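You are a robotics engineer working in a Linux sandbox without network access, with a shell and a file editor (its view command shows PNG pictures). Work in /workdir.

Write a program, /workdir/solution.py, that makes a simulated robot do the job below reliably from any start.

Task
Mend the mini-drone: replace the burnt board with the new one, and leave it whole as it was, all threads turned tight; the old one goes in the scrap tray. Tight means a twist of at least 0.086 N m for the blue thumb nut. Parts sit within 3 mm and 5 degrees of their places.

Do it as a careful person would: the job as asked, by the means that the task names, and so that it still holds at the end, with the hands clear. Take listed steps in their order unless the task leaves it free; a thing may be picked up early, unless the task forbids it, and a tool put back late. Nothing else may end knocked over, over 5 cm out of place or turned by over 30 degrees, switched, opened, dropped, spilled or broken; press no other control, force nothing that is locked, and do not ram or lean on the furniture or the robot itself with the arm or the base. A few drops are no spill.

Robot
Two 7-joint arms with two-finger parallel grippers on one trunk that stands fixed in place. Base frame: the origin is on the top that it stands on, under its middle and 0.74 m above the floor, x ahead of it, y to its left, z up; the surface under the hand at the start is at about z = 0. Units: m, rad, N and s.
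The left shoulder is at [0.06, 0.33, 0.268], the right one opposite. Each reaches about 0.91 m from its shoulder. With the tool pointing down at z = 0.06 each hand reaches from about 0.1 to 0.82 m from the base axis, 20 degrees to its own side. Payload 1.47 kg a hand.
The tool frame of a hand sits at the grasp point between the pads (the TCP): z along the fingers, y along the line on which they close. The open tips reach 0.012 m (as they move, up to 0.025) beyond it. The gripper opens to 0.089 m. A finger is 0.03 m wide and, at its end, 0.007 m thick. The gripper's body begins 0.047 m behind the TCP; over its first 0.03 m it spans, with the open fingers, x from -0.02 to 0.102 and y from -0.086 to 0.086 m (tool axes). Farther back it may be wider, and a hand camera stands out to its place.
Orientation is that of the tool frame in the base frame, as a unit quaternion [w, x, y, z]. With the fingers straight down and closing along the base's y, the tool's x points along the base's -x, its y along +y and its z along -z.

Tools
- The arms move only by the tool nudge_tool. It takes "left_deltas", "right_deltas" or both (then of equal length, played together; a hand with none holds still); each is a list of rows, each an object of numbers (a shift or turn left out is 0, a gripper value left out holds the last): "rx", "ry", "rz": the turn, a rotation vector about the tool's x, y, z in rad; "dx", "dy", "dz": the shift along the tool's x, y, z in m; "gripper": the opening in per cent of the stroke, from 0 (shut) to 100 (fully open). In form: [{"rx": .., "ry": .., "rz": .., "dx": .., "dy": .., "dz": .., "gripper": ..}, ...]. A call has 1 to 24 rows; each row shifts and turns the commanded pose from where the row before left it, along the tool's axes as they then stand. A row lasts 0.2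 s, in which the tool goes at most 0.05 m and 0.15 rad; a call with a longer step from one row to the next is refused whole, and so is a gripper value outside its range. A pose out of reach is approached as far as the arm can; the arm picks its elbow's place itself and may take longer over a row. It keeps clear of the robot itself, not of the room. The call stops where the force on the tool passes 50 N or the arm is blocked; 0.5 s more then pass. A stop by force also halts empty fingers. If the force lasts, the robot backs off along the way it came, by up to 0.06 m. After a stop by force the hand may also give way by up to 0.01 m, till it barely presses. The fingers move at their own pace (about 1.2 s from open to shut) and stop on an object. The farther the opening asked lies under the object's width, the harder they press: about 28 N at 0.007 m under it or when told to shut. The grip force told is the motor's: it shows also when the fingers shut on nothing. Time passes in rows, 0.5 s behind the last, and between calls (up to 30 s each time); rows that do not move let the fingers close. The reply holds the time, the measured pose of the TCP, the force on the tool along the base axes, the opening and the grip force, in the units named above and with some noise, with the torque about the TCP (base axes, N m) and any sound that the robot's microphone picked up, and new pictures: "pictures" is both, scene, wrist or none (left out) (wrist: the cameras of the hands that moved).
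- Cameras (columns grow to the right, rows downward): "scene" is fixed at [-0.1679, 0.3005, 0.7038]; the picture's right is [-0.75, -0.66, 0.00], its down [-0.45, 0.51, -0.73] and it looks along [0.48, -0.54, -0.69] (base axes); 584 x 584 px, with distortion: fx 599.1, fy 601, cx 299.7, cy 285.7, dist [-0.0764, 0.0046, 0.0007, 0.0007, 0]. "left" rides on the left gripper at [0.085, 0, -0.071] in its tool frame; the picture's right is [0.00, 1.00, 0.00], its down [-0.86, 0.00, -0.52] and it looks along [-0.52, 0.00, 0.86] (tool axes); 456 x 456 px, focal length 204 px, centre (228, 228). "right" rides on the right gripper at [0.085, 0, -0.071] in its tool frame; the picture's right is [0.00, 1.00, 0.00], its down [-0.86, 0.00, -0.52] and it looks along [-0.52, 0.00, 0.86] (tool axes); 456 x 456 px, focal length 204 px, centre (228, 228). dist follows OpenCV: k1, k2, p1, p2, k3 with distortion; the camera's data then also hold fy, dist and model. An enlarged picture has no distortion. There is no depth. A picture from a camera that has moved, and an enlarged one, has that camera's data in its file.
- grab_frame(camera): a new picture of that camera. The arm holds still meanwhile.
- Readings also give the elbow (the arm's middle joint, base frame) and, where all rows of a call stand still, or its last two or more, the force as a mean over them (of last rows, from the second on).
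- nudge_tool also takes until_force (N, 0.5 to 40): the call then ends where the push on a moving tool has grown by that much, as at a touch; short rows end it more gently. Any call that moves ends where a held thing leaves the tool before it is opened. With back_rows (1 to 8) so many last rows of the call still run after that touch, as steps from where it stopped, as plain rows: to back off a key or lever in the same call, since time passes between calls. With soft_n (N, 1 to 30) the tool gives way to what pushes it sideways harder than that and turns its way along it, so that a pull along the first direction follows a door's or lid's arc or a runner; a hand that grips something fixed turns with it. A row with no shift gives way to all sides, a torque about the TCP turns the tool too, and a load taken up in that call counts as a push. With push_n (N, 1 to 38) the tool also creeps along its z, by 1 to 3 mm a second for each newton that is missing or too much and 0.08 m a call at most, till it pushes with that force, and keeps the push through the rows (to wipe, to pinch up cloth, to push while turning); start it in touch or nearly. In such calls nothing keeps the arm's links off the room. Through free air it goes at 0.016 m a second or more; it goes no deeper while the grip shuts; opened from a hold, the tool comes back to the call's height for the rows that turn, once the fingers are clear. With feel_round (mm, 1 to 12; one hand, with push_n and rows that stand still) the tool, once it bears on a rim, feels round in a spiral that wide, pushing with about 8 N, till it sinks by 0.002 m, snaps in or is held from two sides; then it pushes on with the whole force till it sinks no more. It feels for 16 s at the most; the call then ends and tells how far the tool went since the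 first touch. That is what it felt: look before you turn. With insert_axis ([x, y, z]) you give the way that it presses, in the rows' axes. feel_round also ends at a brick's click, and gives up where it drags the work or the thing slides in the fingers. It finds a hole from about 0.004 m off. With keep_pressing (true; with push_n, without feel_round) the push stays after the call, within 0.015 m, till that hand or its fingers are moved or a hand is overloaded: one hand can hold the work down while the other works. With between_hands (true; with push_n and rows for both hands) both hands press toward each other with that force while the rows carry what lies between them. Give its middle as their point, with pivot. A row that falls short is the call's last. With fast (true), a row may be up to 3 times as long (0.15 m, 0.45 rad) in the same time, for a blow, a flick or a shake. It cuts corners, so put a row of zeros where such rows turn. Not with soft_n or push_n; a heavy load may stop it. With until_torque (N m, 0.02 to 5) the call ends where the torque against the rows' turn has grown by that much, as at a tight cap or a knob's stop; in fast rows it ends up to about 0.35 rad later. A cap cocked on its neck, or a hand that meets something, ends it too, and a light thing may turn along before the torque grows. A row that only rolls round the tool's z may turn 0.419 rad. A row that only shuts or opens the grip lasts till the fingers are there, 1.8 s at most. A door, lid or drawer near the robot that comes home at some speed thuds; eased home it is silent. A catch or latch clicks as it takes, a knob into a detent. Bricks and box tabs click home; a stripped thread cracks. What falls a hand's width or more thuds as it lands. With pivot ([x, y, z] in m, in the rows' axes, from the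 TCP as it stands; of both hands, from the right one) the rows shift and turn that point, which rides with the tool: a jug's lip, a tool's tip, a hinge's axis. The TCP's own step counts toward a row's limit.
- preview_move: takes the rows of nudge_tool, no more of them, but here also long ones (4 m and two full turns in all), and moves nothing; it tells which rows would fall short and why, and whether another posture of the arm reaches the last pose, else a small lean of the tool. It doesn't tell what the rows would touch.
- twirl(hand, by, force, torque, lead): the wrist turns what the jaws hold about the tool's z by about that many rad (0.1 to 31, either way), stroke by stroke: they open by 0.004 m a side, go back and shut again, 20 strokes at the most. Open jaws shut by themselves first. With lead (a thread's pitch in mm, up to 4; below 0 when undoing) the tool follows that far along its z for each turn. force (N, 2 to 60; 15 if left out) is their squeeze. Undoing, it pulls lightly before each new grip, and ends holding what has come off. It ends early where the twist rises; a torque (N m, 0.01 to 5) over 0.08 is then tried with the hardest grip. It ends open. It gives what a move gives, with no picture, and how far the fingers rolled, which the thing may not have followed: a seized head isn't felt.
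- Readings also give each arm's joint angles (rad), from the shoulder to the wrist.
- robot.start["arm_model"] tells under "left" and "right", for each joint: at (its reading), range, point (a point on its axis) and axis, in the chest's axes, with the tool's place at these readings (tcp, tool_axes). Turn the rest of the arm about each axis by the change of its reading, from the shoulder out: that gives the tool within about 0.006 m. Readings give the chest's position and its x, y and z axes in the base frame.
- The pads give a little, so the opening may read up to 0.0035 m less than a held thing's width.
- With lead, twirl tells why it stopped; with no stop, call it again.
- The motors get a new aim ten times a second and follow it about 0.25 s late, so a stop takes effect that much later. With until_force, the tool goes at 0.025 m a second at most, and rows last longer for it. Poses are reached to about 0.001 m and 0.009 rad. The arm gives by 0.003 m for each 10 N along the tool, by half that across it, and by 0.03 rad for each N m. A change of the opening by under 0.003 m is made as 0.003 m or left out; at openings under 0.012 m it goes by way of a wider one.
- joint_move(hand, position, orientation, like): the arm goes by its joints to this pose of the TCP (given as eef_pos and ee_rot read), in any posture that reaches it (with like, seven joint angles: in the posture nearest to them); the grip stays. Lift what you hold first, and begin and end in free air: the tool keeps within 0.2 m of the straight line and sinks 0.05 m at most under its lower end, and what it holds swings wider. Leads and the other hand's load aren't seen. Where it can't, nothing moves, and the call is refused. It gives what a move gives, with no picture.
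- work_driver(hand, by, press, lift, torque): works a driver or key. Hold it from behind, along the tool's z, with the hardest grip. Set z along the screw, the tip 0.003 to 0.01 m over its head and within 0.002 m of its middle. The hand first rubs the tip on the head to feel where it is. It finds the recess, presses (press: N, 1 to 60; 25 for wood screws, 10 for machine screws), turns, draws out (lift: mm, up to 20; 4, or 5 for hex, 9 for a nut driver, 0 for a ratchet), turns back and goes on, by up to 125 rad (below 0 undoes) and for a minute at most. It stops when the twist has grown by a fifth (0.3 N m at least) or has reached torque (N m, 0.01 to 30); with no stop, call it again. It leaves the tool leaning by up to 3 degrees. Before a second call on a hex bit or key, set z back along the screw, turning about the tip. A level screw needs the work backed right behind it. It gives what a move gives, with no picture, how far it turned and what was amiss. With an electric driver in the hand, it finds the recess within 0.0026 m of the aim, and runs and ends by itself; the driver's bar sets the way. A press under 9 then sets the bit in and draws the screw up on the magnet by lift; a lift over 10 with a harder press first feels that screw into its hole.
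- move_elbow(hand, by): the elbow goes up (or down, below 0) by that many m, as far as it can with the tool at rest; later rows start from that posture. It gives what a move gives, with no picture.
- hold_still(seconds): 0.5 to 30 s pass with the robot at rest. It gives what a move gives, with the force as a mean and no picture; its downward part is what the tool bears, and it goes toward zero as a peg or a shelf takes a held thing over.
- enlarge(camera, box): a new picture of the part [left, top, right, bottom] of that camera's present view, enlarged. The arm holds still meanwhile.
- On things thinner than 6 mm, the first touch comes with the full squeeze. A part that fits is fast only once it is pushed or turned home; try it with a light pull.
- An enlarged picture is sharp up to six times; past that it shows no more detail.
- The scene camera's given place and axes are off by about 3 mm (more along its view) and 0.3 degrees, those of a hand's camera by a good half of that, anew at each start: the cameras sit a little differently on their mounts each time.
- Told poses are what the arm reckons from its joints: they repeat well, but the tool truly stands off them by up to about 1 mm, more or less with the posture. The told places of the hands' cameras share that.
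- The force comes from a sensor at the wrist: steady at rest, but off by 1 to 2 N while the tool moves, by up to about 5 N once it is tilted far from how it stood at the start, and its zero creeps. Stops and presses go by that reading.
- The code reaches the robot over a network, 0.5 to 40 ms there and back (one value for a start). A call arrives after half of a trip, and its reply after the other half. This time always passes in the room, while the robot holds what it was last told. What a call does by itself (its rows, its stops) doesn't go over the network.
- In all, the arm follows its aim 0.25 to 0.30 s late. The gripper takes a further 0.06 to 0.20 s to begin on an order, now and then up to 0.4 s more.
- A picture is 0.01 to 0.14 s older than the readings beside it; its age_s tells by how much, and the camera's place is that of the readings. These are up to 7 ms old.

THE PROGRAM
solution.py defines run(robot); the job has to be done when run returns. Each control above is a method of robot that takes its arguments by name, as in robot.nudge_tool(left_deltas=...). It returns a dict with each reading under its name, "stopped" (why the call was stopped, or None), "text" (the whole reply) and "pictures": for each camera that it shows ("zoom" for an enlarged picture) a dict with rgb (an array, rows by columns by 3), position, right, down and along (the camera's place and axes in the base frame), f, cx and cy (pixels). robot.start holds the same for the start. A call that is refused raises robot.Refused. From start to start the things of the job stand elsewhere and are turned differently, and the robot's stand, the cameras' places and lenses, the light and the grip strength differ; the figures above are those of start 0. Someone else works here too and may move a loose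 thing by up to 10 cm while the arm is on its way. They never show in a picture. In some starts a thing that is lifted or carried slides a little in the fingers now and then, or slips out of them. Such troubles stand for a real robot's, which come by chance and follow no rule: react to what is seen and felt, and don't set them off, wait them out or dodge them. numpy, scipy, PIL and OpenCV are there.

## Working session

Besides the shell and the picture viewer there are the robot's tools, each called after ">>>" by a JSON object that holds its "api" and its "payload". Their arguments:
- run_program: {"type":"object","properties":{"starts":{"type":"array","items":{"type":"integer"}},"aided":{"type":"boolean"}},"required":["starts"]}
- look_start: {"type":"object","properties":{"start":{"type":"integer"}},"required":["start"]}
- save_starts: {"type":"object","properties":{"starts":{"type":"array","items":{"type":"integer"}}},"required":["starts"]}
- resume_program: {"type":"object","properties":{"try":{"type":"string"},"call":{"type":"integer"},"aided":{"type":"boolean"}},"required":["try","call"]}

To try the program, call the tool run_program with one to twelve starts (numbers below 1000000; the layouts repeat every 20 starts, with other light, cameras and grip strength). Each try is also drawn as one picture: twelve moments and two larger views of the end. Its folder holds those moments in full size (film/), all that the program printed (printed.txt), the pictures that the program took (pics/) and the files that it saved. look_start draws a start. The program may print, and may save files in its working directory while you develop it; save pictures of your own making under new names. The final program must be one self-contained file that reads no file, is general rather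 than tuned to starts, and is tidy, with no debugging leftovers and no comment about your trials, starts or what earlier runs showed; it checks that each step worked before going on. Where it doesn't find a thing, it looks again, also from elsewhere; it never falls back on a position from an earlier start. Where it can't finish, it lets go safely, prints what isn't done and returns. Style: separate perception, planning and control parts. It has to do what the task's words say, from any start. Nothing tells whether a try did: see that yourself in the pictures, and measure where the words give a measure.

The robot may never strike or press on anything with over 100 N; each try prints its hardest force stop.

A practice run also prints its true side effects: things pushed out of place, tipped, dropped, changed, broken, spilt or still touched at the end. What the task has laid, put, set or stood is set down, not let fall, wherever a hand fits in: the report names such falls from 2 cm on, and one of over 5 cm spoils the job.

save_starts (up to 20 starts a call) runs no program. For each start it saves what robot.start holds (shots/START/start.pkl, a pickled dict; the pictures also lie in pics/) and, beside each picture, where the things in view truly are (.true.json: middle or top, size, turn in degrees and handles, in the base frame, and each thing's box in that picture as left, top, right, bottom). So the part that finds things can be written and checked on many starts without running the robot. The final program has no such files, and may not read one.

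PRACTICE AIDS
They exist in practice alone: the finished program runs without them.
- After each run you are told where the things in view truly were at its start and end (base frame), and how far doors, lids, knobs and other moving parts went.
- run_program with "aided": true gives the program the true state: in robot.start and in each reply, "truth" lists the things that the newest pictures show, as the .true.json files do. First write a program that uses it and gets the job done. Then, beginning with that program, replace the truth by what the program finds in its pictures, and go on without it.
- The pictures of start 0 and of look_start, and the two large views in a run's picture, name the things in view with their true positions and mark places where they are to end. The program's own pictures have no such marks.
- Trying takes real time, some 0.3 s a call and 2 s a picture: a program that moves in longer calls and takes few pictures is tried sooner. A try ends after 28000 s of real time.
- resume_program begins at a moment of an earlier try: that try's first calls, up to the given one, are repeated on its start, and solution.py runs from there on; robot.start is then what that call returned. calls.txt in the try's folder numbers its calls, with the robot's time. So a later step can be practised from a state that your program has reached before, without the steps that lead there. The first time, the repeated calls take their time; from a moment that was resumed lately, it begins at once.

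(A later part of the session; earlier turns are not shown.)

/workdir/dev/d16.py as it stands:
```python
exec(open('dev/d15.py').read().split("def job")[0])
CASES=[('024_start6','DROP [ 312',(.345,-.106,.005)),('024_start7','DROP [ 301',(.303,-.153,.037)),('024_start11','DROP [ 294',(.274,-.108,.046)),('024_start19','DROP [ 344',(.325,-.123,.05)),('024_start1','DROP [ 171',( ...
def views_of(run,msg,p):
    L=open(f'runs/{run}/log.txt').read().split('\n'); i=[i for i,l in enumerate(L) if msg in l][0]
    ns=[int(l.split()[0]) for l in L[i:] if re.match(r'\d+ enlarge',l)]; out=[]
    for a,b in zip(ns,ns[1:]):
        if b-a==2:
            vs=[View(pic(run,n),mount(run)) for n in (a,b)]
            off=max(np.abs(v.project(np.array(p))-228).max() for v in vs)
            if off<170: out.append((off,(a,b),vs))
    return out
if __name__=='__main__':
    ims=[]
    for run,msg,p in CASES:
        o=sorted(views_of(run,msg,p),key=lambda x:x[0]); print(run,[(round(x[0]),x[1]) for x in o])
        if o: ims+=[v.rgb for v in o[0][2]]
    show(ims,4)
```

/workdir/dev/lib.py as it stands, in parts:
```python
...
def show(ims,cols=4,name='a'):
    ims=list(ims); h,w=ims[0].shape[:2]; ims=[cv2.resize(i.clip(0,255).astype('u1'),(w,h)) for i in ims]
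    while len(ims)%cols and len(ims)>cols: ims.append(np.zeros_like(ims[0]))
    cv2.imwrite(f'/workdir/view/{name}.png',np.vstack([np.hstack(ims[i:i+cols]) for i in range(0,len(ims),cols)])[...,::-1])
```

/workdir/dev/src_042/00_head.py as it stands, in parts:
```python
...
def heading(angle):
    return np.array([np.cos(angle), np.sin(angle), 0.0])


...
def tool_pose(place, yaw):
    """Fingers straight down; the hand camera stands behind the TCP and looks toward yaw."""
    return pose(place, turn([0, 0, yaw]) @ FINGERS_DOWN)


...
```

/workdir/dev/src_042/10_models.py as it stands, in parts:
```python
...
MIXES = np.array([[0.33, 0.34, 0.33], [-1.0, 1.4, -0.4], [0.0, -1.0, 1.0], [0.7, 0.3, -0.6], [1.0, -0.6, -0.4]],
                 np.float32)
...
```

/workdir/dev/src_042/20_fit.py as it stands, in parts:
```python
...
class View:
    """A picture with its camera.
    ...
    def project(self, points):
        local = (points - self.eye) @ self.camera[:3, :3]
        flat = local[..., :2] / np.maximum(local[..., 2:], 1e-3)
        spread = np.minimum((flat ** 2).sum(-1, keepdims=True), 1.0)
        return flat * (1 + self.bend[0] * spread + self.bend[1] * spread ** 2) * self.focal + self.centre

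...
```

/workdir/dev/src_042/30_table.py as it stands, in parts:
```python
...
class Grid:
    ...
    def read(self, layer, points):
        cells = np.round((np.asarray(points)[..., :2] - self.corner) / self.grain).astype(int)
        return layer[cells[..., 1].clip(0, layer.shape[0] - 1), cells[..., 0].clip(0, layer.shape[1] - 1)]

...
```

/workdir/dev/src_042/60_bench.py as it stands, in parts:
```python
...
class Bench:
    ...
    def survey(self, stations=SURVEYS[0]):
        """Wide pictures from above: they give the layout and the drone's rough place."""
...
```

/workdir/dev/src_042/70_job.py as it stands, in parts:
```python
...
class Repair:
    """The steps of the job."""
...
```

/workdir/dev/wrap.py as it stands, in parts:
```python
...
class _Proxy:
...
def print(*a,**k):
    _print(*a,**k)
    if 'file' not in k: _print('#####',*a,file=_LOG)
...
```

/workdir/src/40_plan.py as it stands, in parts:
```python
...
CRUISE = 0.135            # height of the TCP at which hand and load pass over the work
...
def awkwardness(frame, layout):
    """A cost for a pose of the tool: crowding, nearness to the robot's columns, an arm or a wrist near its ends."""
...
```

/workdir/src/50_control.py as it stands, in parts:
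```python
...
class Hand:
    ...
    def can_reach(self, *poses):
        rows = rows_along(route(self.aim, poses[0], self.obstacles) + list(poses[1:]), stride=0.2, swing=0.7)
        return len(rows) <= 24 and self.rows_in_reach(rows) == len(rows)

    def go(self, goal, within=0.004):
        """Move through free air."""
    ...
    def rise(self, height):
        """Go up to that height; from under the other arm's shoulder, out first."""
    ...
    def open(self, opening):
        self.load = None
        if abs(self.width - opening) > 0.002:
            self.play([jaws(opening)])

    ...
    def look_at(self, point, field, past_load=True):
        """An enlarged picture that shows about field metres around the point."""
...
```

```bash
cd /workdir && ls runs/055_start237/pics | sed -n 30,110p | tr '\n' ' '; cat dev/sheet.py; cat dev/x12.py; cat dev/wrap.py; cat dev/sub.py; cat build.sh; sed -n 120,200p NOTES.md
```

```text
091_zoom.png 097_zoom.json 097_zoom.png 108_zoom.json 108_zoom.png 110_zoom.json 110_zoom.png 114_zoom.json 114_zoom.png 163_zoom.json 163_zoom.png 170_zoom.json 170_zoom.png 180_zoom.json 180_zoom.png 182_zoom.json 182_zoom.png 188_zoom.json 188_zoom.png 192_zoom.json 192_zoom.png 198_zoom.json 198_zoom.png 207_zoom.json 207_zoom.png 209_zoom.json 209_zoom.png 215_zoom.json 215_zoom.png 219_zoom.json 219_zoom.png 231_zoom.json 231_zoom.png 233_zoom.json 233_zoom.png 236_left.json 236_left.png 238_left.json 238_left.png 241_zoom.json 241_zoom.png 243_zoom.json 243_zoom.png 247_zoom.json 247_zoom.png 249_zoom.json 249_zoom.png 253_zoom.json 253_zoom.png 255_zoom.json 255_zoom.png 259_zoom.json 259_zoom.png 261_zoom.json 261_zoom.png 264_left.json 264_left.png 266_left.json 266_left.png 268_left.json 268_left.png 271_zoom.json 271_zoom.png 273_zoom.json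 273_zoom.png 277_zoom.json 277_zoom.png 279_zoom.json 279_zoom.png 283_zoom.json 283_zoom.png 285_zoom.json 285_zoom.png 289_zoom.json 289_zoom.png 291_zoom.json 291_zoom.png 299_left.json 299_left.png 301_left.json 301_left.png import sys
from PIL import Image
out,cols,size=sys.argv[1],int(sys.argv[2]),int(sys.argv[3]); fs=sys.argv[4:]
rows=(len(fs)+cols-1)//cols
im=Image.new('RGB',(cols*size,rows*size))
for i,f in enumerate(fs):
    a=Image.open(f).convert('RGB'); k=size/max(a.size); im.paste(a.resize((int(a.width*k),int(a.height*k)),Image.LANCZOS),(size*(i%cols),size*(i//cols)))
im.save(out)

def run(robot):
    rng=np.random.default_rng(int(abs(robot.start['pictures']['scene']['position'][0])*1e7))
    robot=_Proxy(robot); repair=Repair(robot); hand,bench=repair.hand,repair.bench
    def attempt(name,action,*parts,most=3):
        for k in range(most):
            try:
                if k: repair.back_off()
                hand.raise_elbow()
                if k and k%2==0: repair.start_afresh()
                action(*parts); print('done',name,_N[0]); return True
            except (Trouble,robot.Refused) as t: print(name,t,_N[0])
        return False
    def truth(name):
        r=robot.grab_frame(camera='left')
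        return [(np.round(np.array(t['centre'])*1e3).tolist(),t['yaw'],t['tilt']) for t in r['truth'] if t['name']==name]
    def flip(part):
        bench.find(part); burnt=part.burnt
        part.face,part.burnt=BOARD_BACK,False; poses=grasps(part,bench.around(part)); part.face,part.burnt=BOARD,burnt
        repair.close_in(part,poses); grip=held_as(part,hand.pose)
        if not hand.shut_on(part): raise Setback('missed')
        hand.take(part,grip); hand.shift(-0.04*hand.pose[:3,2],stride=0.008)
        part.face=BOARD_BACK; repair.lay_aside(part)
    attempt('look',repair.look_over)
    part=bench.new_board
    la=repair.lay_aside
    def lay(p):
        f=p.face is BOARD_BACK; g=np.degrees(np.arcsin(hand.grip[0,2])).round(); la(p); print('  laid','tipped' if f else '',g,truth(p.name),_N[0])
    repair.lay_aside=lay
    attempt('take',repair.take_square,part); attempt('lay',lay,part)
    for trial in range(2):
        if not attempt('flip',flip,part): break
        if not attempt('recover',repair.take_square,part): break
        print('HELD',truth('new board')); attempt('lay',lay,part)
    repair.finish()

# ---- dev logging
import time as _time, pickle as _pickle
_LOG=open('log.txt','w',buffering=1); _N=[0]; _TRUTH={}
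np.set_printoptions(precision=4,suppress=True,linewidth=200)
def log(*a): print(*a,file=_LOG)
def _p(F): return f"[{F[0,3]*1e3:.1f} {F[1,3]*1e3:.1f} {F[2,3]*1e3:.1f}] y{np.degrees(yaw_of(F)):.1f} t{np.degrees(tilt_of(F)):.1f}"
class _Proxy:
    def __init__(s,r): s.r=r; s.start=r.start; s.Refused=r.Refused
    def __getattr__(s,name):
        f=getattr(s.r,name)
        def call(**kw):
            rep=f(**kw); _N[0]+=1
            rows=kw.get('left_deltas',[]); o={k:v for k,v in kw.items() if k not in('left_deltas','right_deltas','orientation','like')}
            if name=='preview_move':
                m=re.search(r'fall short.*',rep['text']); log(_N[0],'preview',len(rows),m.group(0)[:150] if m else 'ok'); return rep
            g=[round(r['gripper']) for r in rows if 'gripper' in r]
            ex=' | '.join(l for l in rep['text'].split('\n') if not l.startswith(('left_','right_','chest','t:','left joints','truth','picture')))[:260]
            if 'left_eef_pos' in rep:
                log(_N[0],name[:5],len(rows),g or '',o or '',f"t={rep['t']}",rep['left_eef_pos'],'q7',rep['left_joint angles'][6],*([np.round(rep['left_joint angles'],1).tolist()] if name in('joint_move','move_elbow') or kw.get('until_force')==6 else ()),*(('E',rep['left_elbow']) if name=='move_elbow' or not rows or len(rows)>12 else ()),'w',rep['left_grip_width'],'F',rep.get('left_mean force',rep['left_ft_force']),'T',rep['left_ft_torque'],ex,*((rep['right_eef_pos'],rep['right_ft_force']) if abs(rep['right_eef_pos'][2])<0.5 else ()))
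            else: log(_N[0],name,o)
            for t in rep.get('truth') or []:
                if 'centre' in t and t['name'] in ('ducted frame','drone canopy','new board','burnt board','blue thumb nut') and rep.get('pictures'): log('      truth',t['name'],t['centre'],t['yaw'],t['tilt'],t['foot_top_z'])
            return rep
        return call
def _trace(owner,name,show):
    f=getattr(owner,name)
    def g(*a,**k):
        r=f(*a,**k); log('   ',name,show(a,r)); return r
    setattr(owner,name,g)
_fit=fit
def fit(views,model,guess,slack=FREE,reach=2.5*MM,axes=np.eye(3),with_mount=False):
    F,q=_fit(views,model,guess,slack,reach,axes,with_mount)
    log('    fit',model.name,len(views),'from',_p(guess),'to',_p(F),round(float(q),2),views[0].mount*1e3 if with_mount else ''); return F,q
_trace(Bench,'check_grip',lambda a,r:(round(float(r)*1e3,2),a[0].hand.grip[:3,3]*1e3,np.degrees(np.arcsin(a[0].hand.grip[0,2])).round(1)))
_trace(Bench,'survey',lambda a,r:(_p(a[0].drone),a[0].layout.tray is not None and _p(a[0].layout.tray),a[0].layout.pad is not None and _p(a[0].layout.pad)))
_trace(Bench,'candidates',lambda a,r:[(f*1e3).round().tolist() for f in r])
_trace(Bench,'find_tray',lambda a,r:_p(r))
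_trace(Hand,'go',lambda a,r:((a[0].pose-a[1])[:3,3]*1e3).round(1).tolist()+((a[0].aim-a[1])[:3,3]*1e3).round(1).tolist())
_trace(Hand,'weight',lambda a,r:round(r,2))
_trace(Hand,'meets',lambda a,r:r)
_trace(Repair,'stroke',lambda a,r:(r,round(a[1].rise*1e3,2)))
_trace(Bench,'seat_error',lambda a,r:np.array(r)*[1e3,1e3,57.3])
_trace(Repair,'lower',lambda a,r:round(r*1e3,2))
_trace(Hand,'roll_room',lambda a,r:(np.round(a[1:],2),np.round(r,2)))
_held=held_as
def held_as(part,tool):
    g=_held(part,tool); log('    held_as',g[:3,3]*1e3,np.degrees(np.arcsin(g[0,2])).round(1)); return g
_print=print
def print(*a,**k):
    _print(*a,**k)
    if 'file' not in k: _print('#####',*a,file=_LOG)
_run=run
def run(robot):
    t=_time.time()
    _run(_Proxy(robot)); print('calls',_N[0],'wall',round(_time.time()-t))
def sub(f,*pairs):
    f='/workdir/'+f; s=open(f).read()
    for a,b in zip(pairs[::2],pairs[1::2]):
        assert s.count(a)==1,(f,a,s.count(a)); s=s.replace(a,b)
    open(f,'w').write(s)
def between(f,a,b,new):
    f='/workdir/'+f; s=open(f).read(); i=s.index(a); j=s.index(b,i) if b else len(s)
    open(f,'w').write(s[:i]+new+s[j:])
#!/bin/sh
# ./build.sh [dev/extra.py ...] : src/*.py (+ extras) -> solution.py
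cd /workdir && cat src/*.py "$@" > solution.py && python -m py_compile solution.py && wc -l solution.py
```

```bash
cd /workdir && P=runs/055_start237/pics; python dev/sheet.py view/a.png 3 456 $P/231_zoom.png $P/233_zoom.png $P/236_left.png $P/238_left.png $P/241_zoom.png $P/243_zoom.png $P/247_zoom.png $P/249_zoom.png $P/253_zoom.png; grep -h "slipped" runs/0[12]*/printed.txt runs/039*/printed.txt runs/042*/printed.txt runs/055*/printed.txt | sort | uniq -c
```

```text
      1 off the canopy slipped out of the fingers 158
      3 put on the new board: the new board slipped out of the fingers
      2 put on the second nut: the second nut slipped out of the fingers
      1 recover the first nut slipped out of the fingers 192
      5 scrap the burnt board: the burnt board slipped out of the fingers
      5 take off the canopy: the canopy slipped out of the fingers
      2 take off the first nut: the first nut slipped out of the fingers
      3 take off the second nut: the second nut slipped out of the fingers
```

View /workdir/view/a.png

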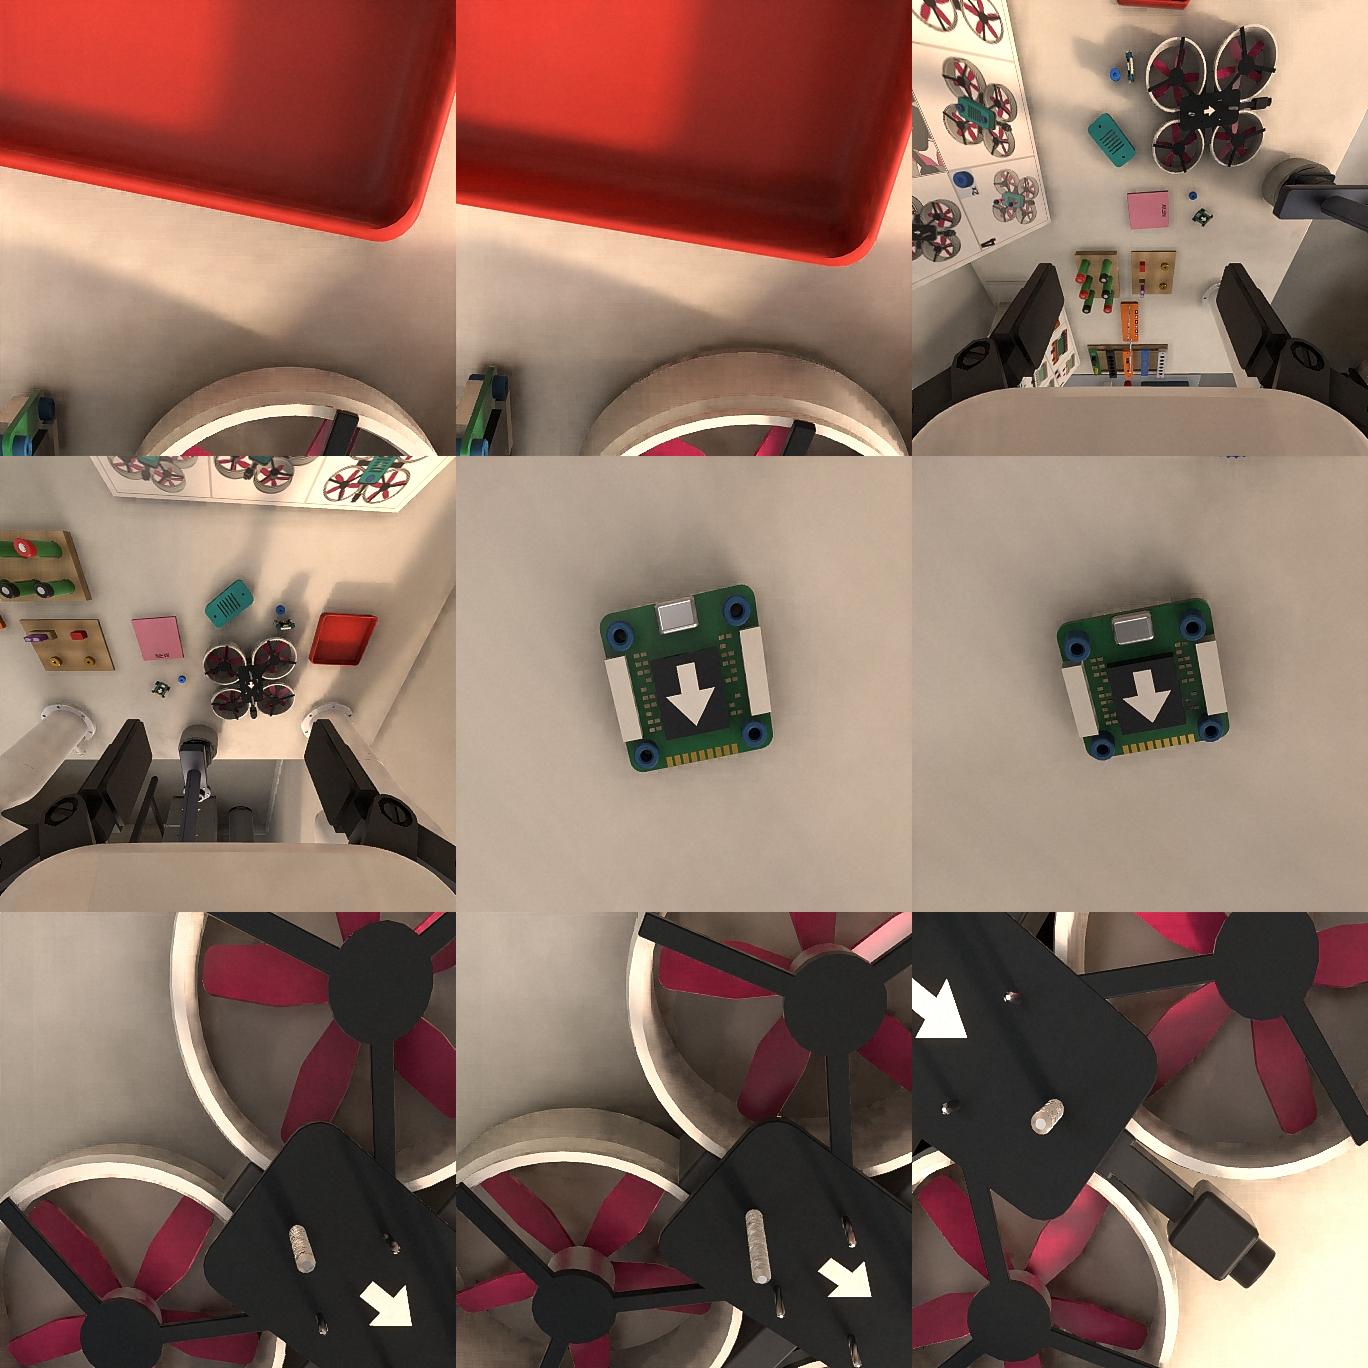

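```bash
cd /workdir && diff -r dev/src_041 dev/src_042; ls runs | tr '\n' ' '; grep -l "board slipped" runs/*/printed.txt; for r in runs/04[01]*; do echo $r; tail -n 14 $r/printed.txt | cut -c1-200; done
```

```text
diff -r dev/src_041/10_models.py dev/src_042/10_models.py
143a144,158
> def board_face(socket_start, socket_foot):
>     """What both faces of a board have: two white sockets and four blue grommets."""
>     face = Model("board", (34, 34, 9))
>     face.paint(rounded(17, 17, 3.5), (25, 70, 45))
>     for side in (1, -1):
>         socket = rectangle(-8.82, 8.82, *sorted((side * socket_start, side * 17.28)))
>         face.paint(socket, (185, 180, 165))
>         face.wall(socket, socket_foot, 8.7, LIGHT)
>         for end in (1, -1):
>             face.paint(disc(end * 12.75, side * 12.75, 3), (25, 55, 95))
>             face.edge(disc(end * 12.75, side * 12.75, 3, 16), 8.8, BLUE, facing=-1)
>             face.edge(disc(end * 12.75, side * 12.75, 1.42, 10), 8.8, BLUE, hole=True)
>     return face
> 
> 
145,146c160
<     board = Model("board", (34, 34, 9))
<     board.paint(rounded(17, 17, 3.5), (25, 70, 45))
---
>     board = board_face(12.8, 4.8)
153,160d166
<     for side in (1, -1):
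<         socket = rectangle(-8.82, 8.82, *sorted((side * 12.8, side * 17.28)))
<         board.paint(socket, (185, 180, 165))
<         board.wall(socket, 4.8, 8.7, LIGHT)
<         for end in (1, -1):
<             board.paint(disc(end * 12.75, side * 12.75, 3), (25, 55, 95))
<             board.edge(disc(end * 12.75, side * 12.75, 3, 16), 8.8, BLUE, facing=-1)
<             board.edge(disc(end * 12.75, side * 12.75, 1.42, 10), 8.8, BLUE, hole=True)
165a172,181
> def board_back_model():
>     """A board that lies on its face."""
>     back = board_face(12.15, 8.6)
>     chip = rectangle(-8.75, 8.75, -8.75, 8.75)
>     back.paint(chip, (30, 30, 36))
>     back.edge(chip, 8.5, TEAL, hole=True, facing=1)
>     back.edge(chip, 6.2, TEAL, hole=True, facing=-1)
>     return back
> 
> 
210c226,227
< BOARD, TRAY, PLATE, DRONE = board_model(), tray_model(), plate_model(), drone_model()
---
> TRAY, PLATE, DRONE = tray_model(), plate_model(), drone_model()
> BOARD, BOARD_BACK = BOARD_FACES = board_model(), board_back_model()
230a248
>         self.face = model                   # the side of it that is uppermost
240a259,263
> 
>     @property
>     def faces(self):
>         """The sides that may be uppermost."""
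>         return BOARD_FACES if self.model is BOARD and self.state == ASTRAY else (self.face,)
diff -r dev/src_041/30_table.py dev/src_042/30_table.py
126c126
<     elif model is BOARD:
---
>     elif model in BOARD_FACES:
137c137
< def leaning_boards(view, centre):
---
> def leaning_boards(view, face, centre):
142c142
<         found += [(score, slope @ frame) for score, frame in sightings(patch((0, 0), 0.05), view.seen_from(slope), BOARD, 0.0)]
---
>         found += [(score, slope @ frame) for score, frame in sightings(patch((0, 0), 0.05), view.seen_from(slope), face, 0.0)]
188,189c188,189
< def scorched_area(view, board):
<     """Square metres of brown burn marks on a board."""
---
> def scorched(view, board):
>     """Whether a board has brown burn marks."""
193c193
<     return cv2.morphologyEx(brown.astype(np.uint8), cv2.MORPH_OPEN, grid.brush(1.2 * MM)).sum() * grid.grain ** 2
---
>     return cv2.morphologyEx(brown.astype(np.uint8), cv2.MORPH_OPEN, grid.brush(1.2 * MM)).sum() * grid.grain ** 2 > 2e-5
227a228,236
> def face_seen(views, part, frame):
>     return max(part.faces, key=lambda face: support(views, face, frame))
> 
> 
> def is_that_part(views, part, face, frame):
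>     """Whether what was fitted as that face shows that face, and is the board that was sought, if it is a board."""
>     return face_seen(views, part, frame) is face and (face is not BOARD or part.burnt == scorched(views[0], frame))
> 
> 
233c242
<     model, planes = part.model, [guess[2, 3]]
---
>     planes = [guess[2, 3]]
237c246,247
<     for centre in (on_plane(views[0], guess, z)[:3, 3] for z in planes if views):
---
>     for model, z in itertools.product(part.faces, planes if views else ()):
>         centre = on_plane(views[0], guess, z)[:3, 3]
239c249
<         seen = agreed([sightings(patch(centre, reach), view, model, centre[2]) for view in views[:2]], gap=0.003)
---
>         seen = agreed([sightings(patch(centre, reach), view, model, z) for view in views[:2]], gap=0.003)
241c251
<         leaning = leaning_boards(views[0], centre) if model is BOARD and grounds is not None else ()
---
>         leaning = leaning_boards(views[0], model, centre) if model in BOARD_FACES and grounds is not None else ()
250c260
<             if share > best[1] and (part.burnt is None or part.burnt == (scorched_area(views[0], frame) > 2e-5)):
---
>             if share > best[1] and is_that_part(views, part, model, frame):
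diff -r dev/src_041/40_plan.py dev/src_042/40_plan.py
12a13
> ROW_KEYS = ("dx", "dy", "dz", "rx", "ry", "rz")
50c51
<             rows.append(dict(zip(("dx", "dy", "dz", "rx", "ry", "rz"), map(float, (*step[:3, 3], *turn_vector(step))))))
---
>             rows.append(dict(zip(ROW_KEYS, map(float, (*step[:3, 3], *turn_vector(step))))))
diff -r dev/src_041/50_control.py dev/src_042/50_control.py
28c28,29
<         frame = frame @ pose([row.get(key, 0) for key in ("dx", "dy", "dz")], turn([row.get(key, 0) for key in ("rx", "ry", "rz")]))
---
>         step = [row.get(key, 0) for key in ROW_KEYS]
>         frame = frame @ pose(step[:3], turn(step[3:]))
58c59
<         row = dict(zip(("dx", "dy", "dz"), (-self.tool[2, :3] * by / count).tolist()))
---
>         row = dict(zip(ROW_KEYS[:3], (-self.tool[2, :3] * by / count).tolist()))
265c266,267
<         left, top = np.clip(self.lens.centre + self.lens.focal * local[:2] / local[2] - size / 2, 0, side - size).astype(int).tolist()
---
>         middle = self.lens.centre + self.lens.focal * local[:2] / local[2]
>         left, top = np.clip(middle - size / 2, 0, side - size).astype(int).tolist()
diff -r dev/src_041/60_bench.py dev/src_042/60_bench.py
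115a116
>                 part.face = face_seen(views, part, frame)
170c171
<         frame, share = fit([view], part.model, part.pose, AT_HEIGHT * [1, 1, 1, 1, 1, 1e-3 if part.model is NUT else 1])
---
>         frame, share = fit([view], part.face, part.pose, AT_HEIGHT * [1, 1, 1, 1, 1, 1e-3 if part.model is NUT else 1])
178c179
<         hand, model = self.hand, self.hand.load.model
---
>         hand, model = self.hand, self.hand.load.face
diff -r dev/src_041/70_job.py dev/src_042/70_job.py
66a67,68
>             if part is bench.new_board and part.face is BOARD_BACK:
>                 raise Trouble(f"the {part.name} lies on its face")
002_start0 003_start0 004_start0 005_start0 006_start0 007_start0 008_start0 009_start1 009_start13 009_start3 009_start4 009_start5 009_start9 010_start0 010_start1 010_start4 010_start5 011_start2 011_start4 011_start5 011_start9 012_start2 012_start5 013_start2 014_start1 014_start2 014_start4 015_start2 016_start0 016_start4 016_start6 016_start7 017_start0 018_start10 018_start11 018_start12 018_start14 018_start15 018_start18 018_start4 018_start8 019_start0 019_start1 019_start10 019_start14 019_start16 019_start17 019_start18 019_start2 019_start3 019_start4 019_start5 019_start7 020_start11 020_start12 020_start13 020_start14 020_start15 020_start19 020_start4 020_start5 020_start6 020_start7 020_start8 020_start9 021_start0 021_start1 021_start10 021_start12 021_start14 021_start16 021_start17 021_start18 021_start2 021_start3 021_start4 021_start9 022_start0 022_start1 022_start11 022_start13 022_start2 022_start3 022_start5 022_start6 022_start7 022_start8 023_start0 023_start13 023_start14 023_start18 023_start2 023_start4 023_start8 023_start9 024_start1 024_start11 024_start13 024_start15 024_start17 024_start19 024_start3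 024_start5 024_start6 024_start7 025_start20 025_start21 025_start22 025_start23 025_start24 025_start25 025_start26 025_start27 025_start28 025_start29 025_start30 025_start31 026_start32 026_start33 026_start34 026_start35 026_start36 026_start37 026_start38 026_start39 026_start41 026_start44 026_start49 026_start64 027_start100 027_start101 027_start102 027_start103 027_start104 027_start105 027_start106 027_start107 027_start108 027_start109 027_start110 027_start111 028_start103 029_start103 030_start103 031_start103 032_start103 033_start103 034_start103 035_start103 036_start103 037_start103 038_start103 039_start103 039_start112 039_start113 040_start103 041_start0 041_start13 041_start2 041_start5 042_start214 042_start215 042_start216 042_start217 042_start218 042_start219 042_start220 042_start221 042_start222 042_start223 042_start224 042_start225 043_start215 044_start215 045_start215 046_start215 047_start215 048_start215 049_start215 050_start215 051_start215 052_start215 053_start215 054_start215 055_start226 055_start227 055_start228 055_start229 055_start230 055_start231 055_start232 055_start233 055_start234 055_start235 055_start236 055_start237 runs/011_start9/printed.txt
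runs/021_start0/printed.txt
runs/025_start25/printed.txt
runs/027_start103/printed.txt
runs/027_start111/printed.txt
runs/042_start222/printed.txt
runs/055_start237/printed.txt
runs/040_start103
before []
[-0.026, -0.419, 0.07, 2.653, 0.614, 1.307, 0.791] [-0.011, -0.324, 0.557]
hover [([0.521, -0.211, 0.133], -81.0)]
low [([0.521, -0.211, 0.133], -81.0)]
touch [([0.521, -0.211, 0.133], -81.0)]
stowed []
runs/041_start0
  laid  0.0 [([325.0, -217.0, 5.0], -159.0, 0)] 51
done lay 51
  laid tipped -0.0 [([331.0, 115.0, 5.0], -39.0, 0)] 75
done flip 75
done recover 92
HELD [([330.0, 115.0, 45.0], -39.0, 0)]
  laid  0.0 [([325.0, -218.0, 5.0], 20.0, 0)] 103
done lay 103
  laid tipped -0.0 [([330.0, 114.0, 5.0], 140.0, 0)] 127
done flip 127
done recover 144
HELD [([330.0, 114.0, 45.0], 140.0, 0)]
  laid  0.0 [([325.0, -217.0, 5.0], -160.0, 0)] 155
done lay 155
runs/041_start13
done look 19
done take 40
  laid  0.0 [([305.0, -17.0, 5.0], -55.0, 0)] 50
done lay 50
flip there is no room for the new board 125
flip the new board isn't in view 130
  laid tipped 0.0 [([322.0, -10.0, 5.0], 68.0, 0)] 143
flip the arm didn't get through: out of reach 148
runs/041_start2
done look 19
done take 40
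  laid  -0.0 [([190.0, -91.0, 5.0], 26.0, 0)] 50
done lay 50
  laid tipped -34.0 [([222.0, -164.0, 17.0], 86.0, 90)] 78
done flip 78
recover the new board isn't in view 136
recover the new board isn't in view 194
recover the new board isn't in view 258
runs/041_start5
  laid  -0.0 [([179.0, -7.0, 5.0], 14.0, 0)] 51
done lay 51
  laid tipped 0.0 [([366.0, -212.0, 5.0], -16.0, 0)] 74
done flip 74
done recover 90
HELD [([366.0, -212.0, 44.0], -16.0, 0)]
  laid  -0.0 [([178.0, -7.0, 5.0], 14.0, 0)] 101
done lay 101
  laid tipped 0.0 [([366.0, -211.0, 5.0], -16.0, 0)] 124
done flip 124
done recover 140
HELD [([366.0, -211.0, 45.0], -16.0, 0)]
  laid  -0.0 [([178.0, -8.0, 5.0], 14.0, 0)] 151
done lay 151
```

```bash
cd /workdir && cat dev/x14.py; cat dev/lib.py | head -40; cat dev/d22.py | head -40; cat runs/055_start237/pics/231_zoom.json
```

```text
def setup(robot):
    hand=Hand(robot)
    def truth():
        r=robot.grab_frame(camera='left')
        return [(np.round(np.array(t['centre'])*1e3).astype(int).tolist(),t['yaw'],t['tilt']) for t in r['truth'] if t['name'] in('ducted frame','burnt board')]
    def show(tag):
        r=robot.hold_still(seconds=0.6); hand.note(r)
        print(tag,np.round(hand.pose[:3,3]*1e3,1),'w',hand.width,r['left_grasp_force'],'F',r['left_ft_force'],r['left_ft_torque'],r['right_ft_force'],truth())
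    def measure(board):
        views=[]
        for lead in (0.06,0.0):
            yaw=yaw_of(board); yaw+=np.pi*(abs(wrap(yaw-easy_yaw(board[:3,3])))>np.pi/2)
            hand.go(tool_pose(board[:3,3]+lead*heading(yaw)+[0,0,0.09],yaw)); views.append(hand.look_at(board[:3,3],0.11))
        b=recognise(views,Part('b',BOARD,burnt=True),board,LYING)
        studs=Model('studs',(91,48,28)); studs.samples=[s for s in PLATE.samples if abs(s[2]-0.00035)>1e-6]; studs.posts=PLATE.posts
        p,q=fit(views,studs,b,AT_HEIGHT*[1,1,100,1,1,1],reach=4*MM)
        e=inverse(p)@b
        print('board',b[:3,3]*1e3,np.degrees(yaw_of(b)),'off plate',e[:3,3]*1e3,np.degrees(yaw_of(e)),q)
        return b,p
    return hand,show,measure
np.set_printoptions(precision=2,suppress=True,linewidth=200)
STUDM=Model('studs',(91,48,28)); STUDM.samples=[s for s in PLATE.samples if abs(s[2]-0.00035)>1e-6]; STUDM.posts=PLATE.posts
def offset(hand,guess):
    v=hand.look_at(carry(guess,[0,0,0.01]),0.11)
    b,qb=fit([v],BOARD,guess,FREE)
    p,q=fit([v],STUDM,b@pose([0.0025,0,0]),AT_HEIGHT*[1,1,100,1,1,1],reach=3*MM)
    e=inverse(p)@b
    print('   off',e[:3,3]*1e3,np.degrees(turn_vector(e)),round(qb,2),round(q,2)); return b
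import json,glob,sys,pickle,os
for _f in sorted(glob.glob('/workdir/src/*.py')): exec(open(_f).read())
np.set_printoptions(precision=2,suppress=True,linewidth=190)
def pic(run,n):
    ns=[int(l.split()[0]) for l in open(f'/workdir/runs/{run}/log.txt') if re.match(r'\d+ (enlarge|grab_frame)',l)]
    f=sorted((x for x in glob.glob(f'/workdir/runs/{run}/pics/*.png') if '/000_' not in x),key=lambda x:int(os.path.basename(x).split('_')[0]))[-len(ns):][ns.index(n)]; j=json.load(open(f[:-4]+'.json')); j['rgb']=cv2.imread(f)[...,::-1].copy(); return j
def P(F): return f"[{F[0,3]*1e3:.2f} {F[1,3]*1e3:.2f} {F[2,3]*1e3:.2f}] y{np.degrees(yaw_of(F)):.1f} t{np.degrees(tilt_of(F)):.1f}"
def calls(run):
    out={}
    for l in open(f'/workdir/runs/{run}/log.txt'):
        m=re.match(r'(\d+) .*t=([\d.]+) (\[[^\]]*\])',l)
        if m: out[int(m.group(1))]=np.array(eval(m.group(3)))
    return out
def overlay(view,model,F,scale=1):
    im=cv2.resize(view.rgb.clip(0,255).astype('u1'),None,fx=scale,fy=scale)
    e=find_edges(view,model,F,0.8*MM); ok=e[3]&(abs(edge_misses(view,F,e))<0.25e-3)
    for p,o in zip(view.project(carry(F,e[0])),ok): cv2.circle(im,tuple(((p+.5)*scale).astype(int)),1,(0,255,0) if o else (255,0,0),-1)
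    return im
def show(ims,cols=4,name='a'):
    ims=list(ims); h,w=ims[0].shape[:2]; ims=[cv2.resize(i.clip(0,255).astype('u1'),(w,h)) for i in ims]
    while len(ims)%cols and len(ims)>cols: ims.append(np.zeros_like(ims[0]))
    cv2.imwrite(f'/workdir/view/{name}.png',np.vstack([np.hstack(ims[i:i+cols]) for i in range(0,len(ims),cols)])[...,::-1])
exec(open('dev/d16.py').read().split("if __name__=='__main__':\n    ims=[]\n    for run,msg")[0])
def mk(s0,sf,cx,cy,ct,cf,mode):
    b=board_face(s0,sf); n=len(b.samples)
    for z,f in ((ct,-mode),(cf,mode)): b.edge(rectangle(-cx,cx,-cy,cy),z,TEAL,hole=True,facing=f)
    return b
data=[]
for (run,msg,c),yaw,z in zip(CASES[:2],(64,34),(0,0.032)):
    for off,ns,vs in sorted(views_of(run,msg,c),key=lambda x:x[0])[:3]:
        best=max((fit(vs,BOARD_BACK,level([c[0],c[1],z],np.radians(yaw+k*90)),FREE,3*MM) for k in range(2)),key=lambda x:x[1]); data.append([vs,best[0]])
        print(run,ns,P(best[0]),round(best[1],2),'top model',[round(fit(vs,BOARD,best[0]@level([0,0,0],k*np.pi/2),FREE)[1],2) for k in range(4)])
p=[12.0,5.8,8.8,8.8,8.0,5.8,1]
def score(p): m=mk(*p); return np.mean([support(vs,m,F) for vs,F in data])
print('modes',score(p),score(p[:6]+[-1]))
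p[6]=max((1,-1),key=lambda m:score(p[:6]+[m]))
for it in range(2):
    for i in range(6):
        vals=p[i]+np.arange(-8,9)*(0.1 if i in(0,2,3) else 0.25); s=np.array([score(p[:i]+[v]+p[i+1:]) for v in vals]); p[i]=float(np.round(vals[s>s.max()-0.004].mean(),2))
    print(p,score(p))
show([overlay(v,mk(*p),F,2)[200:750,200:750] for vs,F in data[::3] for v in vs],4)
{"position": [0.2722, -0.2683, 0.1849], "right": [-0.9915, -0.1301, -0.0014], "down": [-0.112, 0.8476, 0.5187], "along": [-0.0662, 0.5144, -0.855], "f": 736.3, "cx": 231.6, "cy": 550.1, "age_s": 0.015}
```

```bash
cd /workdir
cat > dev/d24.py <<'E'
exec(open('/workdir/dev/lib.py').read())
def load(f):
    j=json.load(open(f[:-4]+'.json')); j['rgb']=cv2.imread(f)[...,::-1].copy(); return View(j)
if __name__=='__main__':
  ims=[]
  for run,pt,after in (('055_start237',[.313,-.183,.017],235),('041_start2',[.222,-.164,.017],90)):
    fs=[f for f in sorted(glob.glob(f'/workdir/runs/{run}/pics/*_left.png')) if int(os.path.basename(f).split('_')[0])>after][:5]
    for f in fs:
        v=load(f); p=v.project(np.array(pt)); 
        c=cv2.getRectSubPix(v.rgb,(50,50),tuple(map(float,p))); ims.append(cv2.resize(c,(300,300),interpolation=cv2.INTER_NEAREST))
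  show(ims,5)
E
python dev/d24.py
```

```text
(no output)
```

View /workdir/view/a.png

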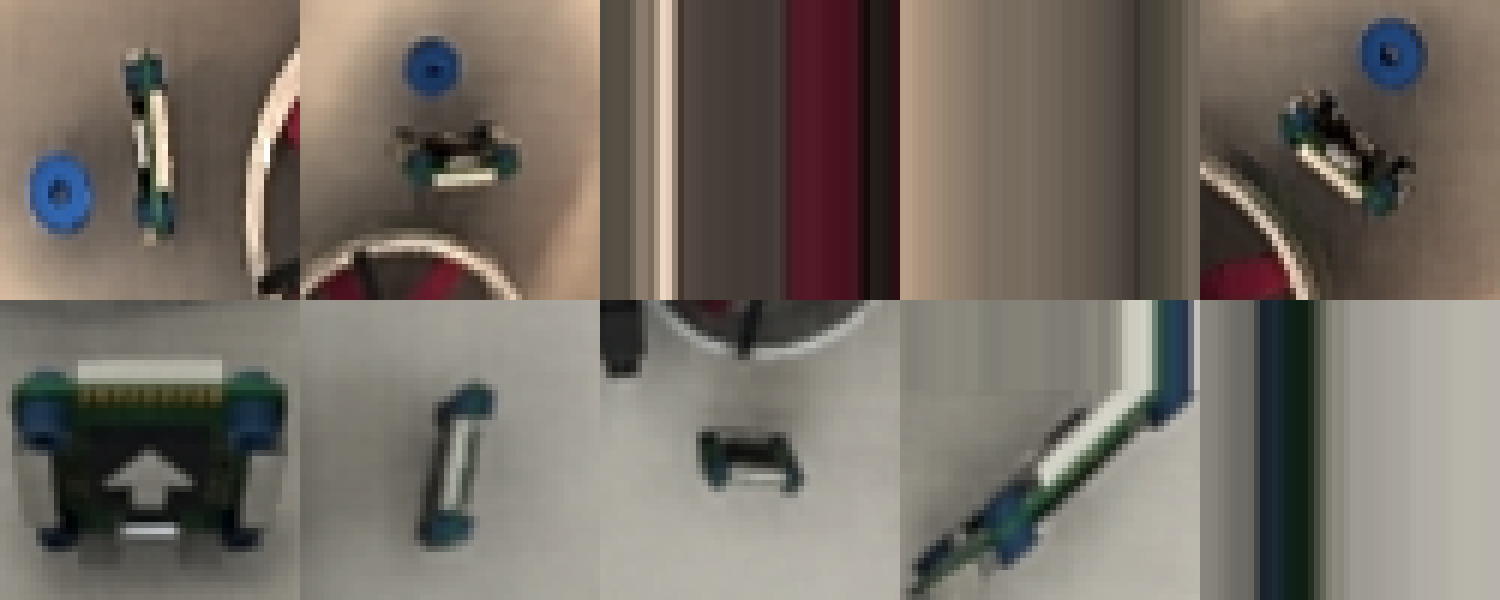

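```bash
cd /workdir && cat > dev/x16.py <<'E'

def run(robot):
    robot=_Proxy(robot); repair=Repair(robot); hand,bench=repair.hand,repair.bench
    repair.helper.stowed=True
    hand.rise(CRUISE); views=bench.survey()
    r=robot.grab_frame(camera='left')
    ts=[t for t in r['truth'] if t['name'] in('burnt board','new board') and t['tilt']>45]; print(ts)
    p=np.array(ts[0]['centre']); out=[]
    for k in range(8):
        yaw=k*np.pi/4+0.2
        for lead,up in ((-0.05,0.11),(-0.1,0.11),(-0.07,0.07)):
            stop=tool_pose(p+lead*heading(yaw)+[0,0,up],yaw)
            if awkwardness(stop,bench.layout)>3 or not hand.can_reach(stop): print('skip',k,lead); continue
            try: hand.go(stop,within=0.03)
            except Setback as s: print(s); continue
            v=hand.look_at(p,0.104); v.rgb=v.rgb.astype('u1'); del v.mixed
            out.append((k,lead,v.__dict__))
    _pickle.dump((ts,out),open('aslant.pkl','wb'))
E
./build.sh dev/wrap.py dev/x16.py; sed -n 70,82p runs/041_start2/calls.txt
```

```text
2006 solution.py
70 102.8 s nudge_tool
71 104.4 s nudge_tool
72 104.4 s enlarge
73 106.4 s nudge_tool
74 107.9 s nudge_tool
75 110.6 s nudge_tool
76 111.8 s nudge_tool
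77 112.9 s nudge_tool
78 112.9 s grab_frame
79 113.8 s move_elbow
80 113.8 s preview_move
81 113.8 s preview_move
82 118.5 s nudge_tool
```

>>> {"api": "resume_program", "payload": {"try": "041_start2", "call": 78, "aided": true}}

```text
start 2: the program ran to its end; ended at 176 s after 63 calls; force stops 0; side effects: none; picture: runs/056_start2/film.png
truly, at the start (base frame, m): ducted frame middle [0.352, -0.105, 0.03], turned -82.0 degrees; new board middle [0.176, -0.166, 0.005], turned 26.0 degrees; drone canopy middle [0.353, -0.105, 0.043], turned -82.0 degrees; blue thumb nut middle [0.322, -0.109, 0.059], turned -82.0 degrees; blue thumb nut middle [0.384, -0.1, 0.059], turned -82.0 degrees; burnt board middle [0.353, -0.105, 0.038], turned -82.0 degrees; scrap tray top [0.23, -0.3, 0.004], turned -93.0 degrees; mini-drone leaflet middle [0.569, -0.115, 0.133], turned -90.0 degrees; lithium cell middle [0.381, 0.193, 0.041], turned -90.0 degrees; lithium cell middle [0.329, 0.193, 0.041], turned -90.0 degrees; lithium cell middle [0.381, 0.245, 0.041], turned -90.0 degrees; lithium cell middle [0.329, 0.245, 0.041], turned -90.0 degrees; cell stand middle [0.355, 0.245, 0.009], turned -90.0 degrees; spares pad middle [0.23, 0.06, 0.004], turned -86.0 degrees; lithium cell middle [0.381, 0.297, 0.041], turned -90.0 degrees; lithium cell middle [0.329, 0.297, 0.041], turned -90.0 degrees
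truly, at the end (base frame, m): ducted frame middle [0.352, -0.105, 0.03], turned -82.0 degrees; new board middle [0.222, -0.164, 0.017], turned 86.0 degrees; drone canopy middle [0.353, -0.105, 0.043], turned -82.0 degrees; blue thumb nut middle [0.322, -0.109, 0.059], turned -82.0 degrees; blue thumb nut middle [0.384, -0.1, 0.059], turned -82.0 degrees; burnt board middle [0.353, -0.105, 0.038], turned -82.0 degrees; scrap tray top [0.23, -0.3, 0.004], turned -93.0 degrees; scrap tray middle [0.23, -0.3, 0.011], turned -93.0 degrees; spares pad middle [0.23, 0.06, 0.004], turned -86.0 degrees; brass thumb nut middle [0.187, 0.21, 0.012], turned 90.0 degrees; red socket cap middle [0.243, 0.21, 0.014], turned -90.0 degrees; lithium cell middle [0.329, 0.193, 0.041], turned -90.0 degrees; small parts board middle [0.215, 0.245, 0.01], turned -90.0 degrees; lithium cell middle [0.381, 0.193, 0.041], turned -90.0 degrees; mini-drone leaflet middle [0.569, -0.115, 0.133], turned -90.0 degrees; lithium cell middle [0.329, 0.245, 0.041], turned -90.0 degrees
[{'name': 'new board', 'centre': [0.222, -0.164, 0.017], 'size': [0.034, 0.034, 0.009], 'yaw': 86.0, 'tilt': 90, 'foot_top_z': [0.0, 0.034]}]
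skip 0 -0.05
skip 0 -0.1
skip 0 -0.07
skip 1 -0.1
skip 1 -0.07
skip 6 -0.05
skip 6 -0.1
skip 6 -0.07
```

>>> {"api": "resume_program", "payload": {"try": "055_start237", "call": 192, "aided": true}}

```text
start 237: the program ran to its end; ended at 392 s after 76 calls; force stops 0; side effects: none; picture: runs/057_start237/film.png
truly, at the start (base frame, m): ducted frame middle [0.189, -0.127, 0.03], turned -86.0 degrees; new board middle [0.161, 0.077, 0.005], turned -124.0 degrees; drone canopy middle [0.19, -0.127, 0.043], turned -86.0 degrees; blue thumb nut middle [0.159, -0.129, 0.059], turned -86.0 degrees; blue thumb nut middle [0.221, -0.125, 0.059], turned -86.0 degrees; burnt board middle [0.19, -0.127, 0.038], turned -86.0 degrees; scrap tray top [0.28, -0.3, 0.004], turned -93.0 degrees; mini-drone leaflet middle [0.582, -0.128, 0.133], turned -93.0 degrees; scrap tray middle [0.28, -0.3, 0.011], turned -93.0 degrees; spares pad middle [0.28, 0.06, 0.004], turned -86.0 degrees; lithium cell middle [0.379, 0.193, 0.041], turned -90.0 degrees; lithium cell middle [0.431, 0.193, 0.041], turned -90.0 degrees; lithium cell middle [0.379, 0.245, 0.041], turned -90.0 degrees; lithium cell middle [0.431, 0.245, 0.041], turned -90.0 degrees; red socket cap middle [0.293, 0.21, 0.014], turned -90.0 degrees; brass thumb nut middle [0.237, 0.21, 0.012], turned 90.0 degrees
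truly, at the end (base frame, m): ducted frame middle [0.189, -0.128, 0.03], turned -83.0 degrees; new board middle [0.161, 0.077, 0.005], turned -124.0 degrees; drone canopy middle [0.347, -0.08, 0.01], turned -143.0 degrees; blue thumb nut middle [0.337, -0.175, 0.006], turned 17.0 degrees; blue thumb nut middle [0.19, 0.024, 0.006], turned -8.0 degrees; burnt board middle [0.313, -0.183, 0.017], turned 94.0 degrees; scrap tray top [0.28, -0.3, 0.004], turned -93.0 degrees; scrap tray middle [0.28, -0.3, 0.011], turned -93.0 degrees; spares pad middle [0.28, 0.06, 0.004], turned -86.0 degrees; mini-drone leaflet middle [0.582, -0.128, 0.133], turned -93.0 degrees; brass thumb nut middle [0.237, 0.21, 0.012], turned 90.0 degrees; lithium cell middle [0.379, 0.193, 0.041], turned -90.0 degrees; red socket cap middle [0.293, 0.21, 0.014], turned -90.0 degrees; lithium cell middle [0.431, 0.193, 0.041], turned -90.0 degrees; small parts board middle [0.265, 0.245, 0.01], turned -90.0 degrees; lithium cell middle [0.379, 0.245, 0.041], turned -90.0 degrees
[{'name': 'burnt board', 'centre': [0.313, -0.183, 0.017], 'size': [0.034, 0.034, 0.009], 'yaw': 94.0, 'tilt': 90, 'foot_top_z': [0.0, 0.034]}]
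skip 6 -0.05
skip 6 -0.07
```

```bash
cd /workdir && cat > dev/d25.py <<'E'
exec(open('/workdir/dev/lib.py').read())
def aslant(run):
    ts,out=pickle.load(open(f'/workdir/runs/{run}/aslant.pkl','rb')); res=[]
    for k,lead,d in out:
        v=View.__new__(View); v.__dict__.update(d); v.rgb=v.rgb.astype('f4'); v.mixed=cv2.GaussianBlur(v.rgb@MIXES.T,(0,0),1.0); res.append((k,lead,v))
    return np.array(ts[0]['centre']),res
if __name__=='__main__':
    ims=[]
    for run in ('056_start2','057_start237'):
        p,vs=aslant(run)
        ims+=[v.rgb[100:356,100:356]*(0.6+0.4*v.open[100:356,100:356,None]) for k,lead,v in vs if lead==-0.1]
    show(ims,6)
E
python dev/d25.py
```

```text
(no output)
```

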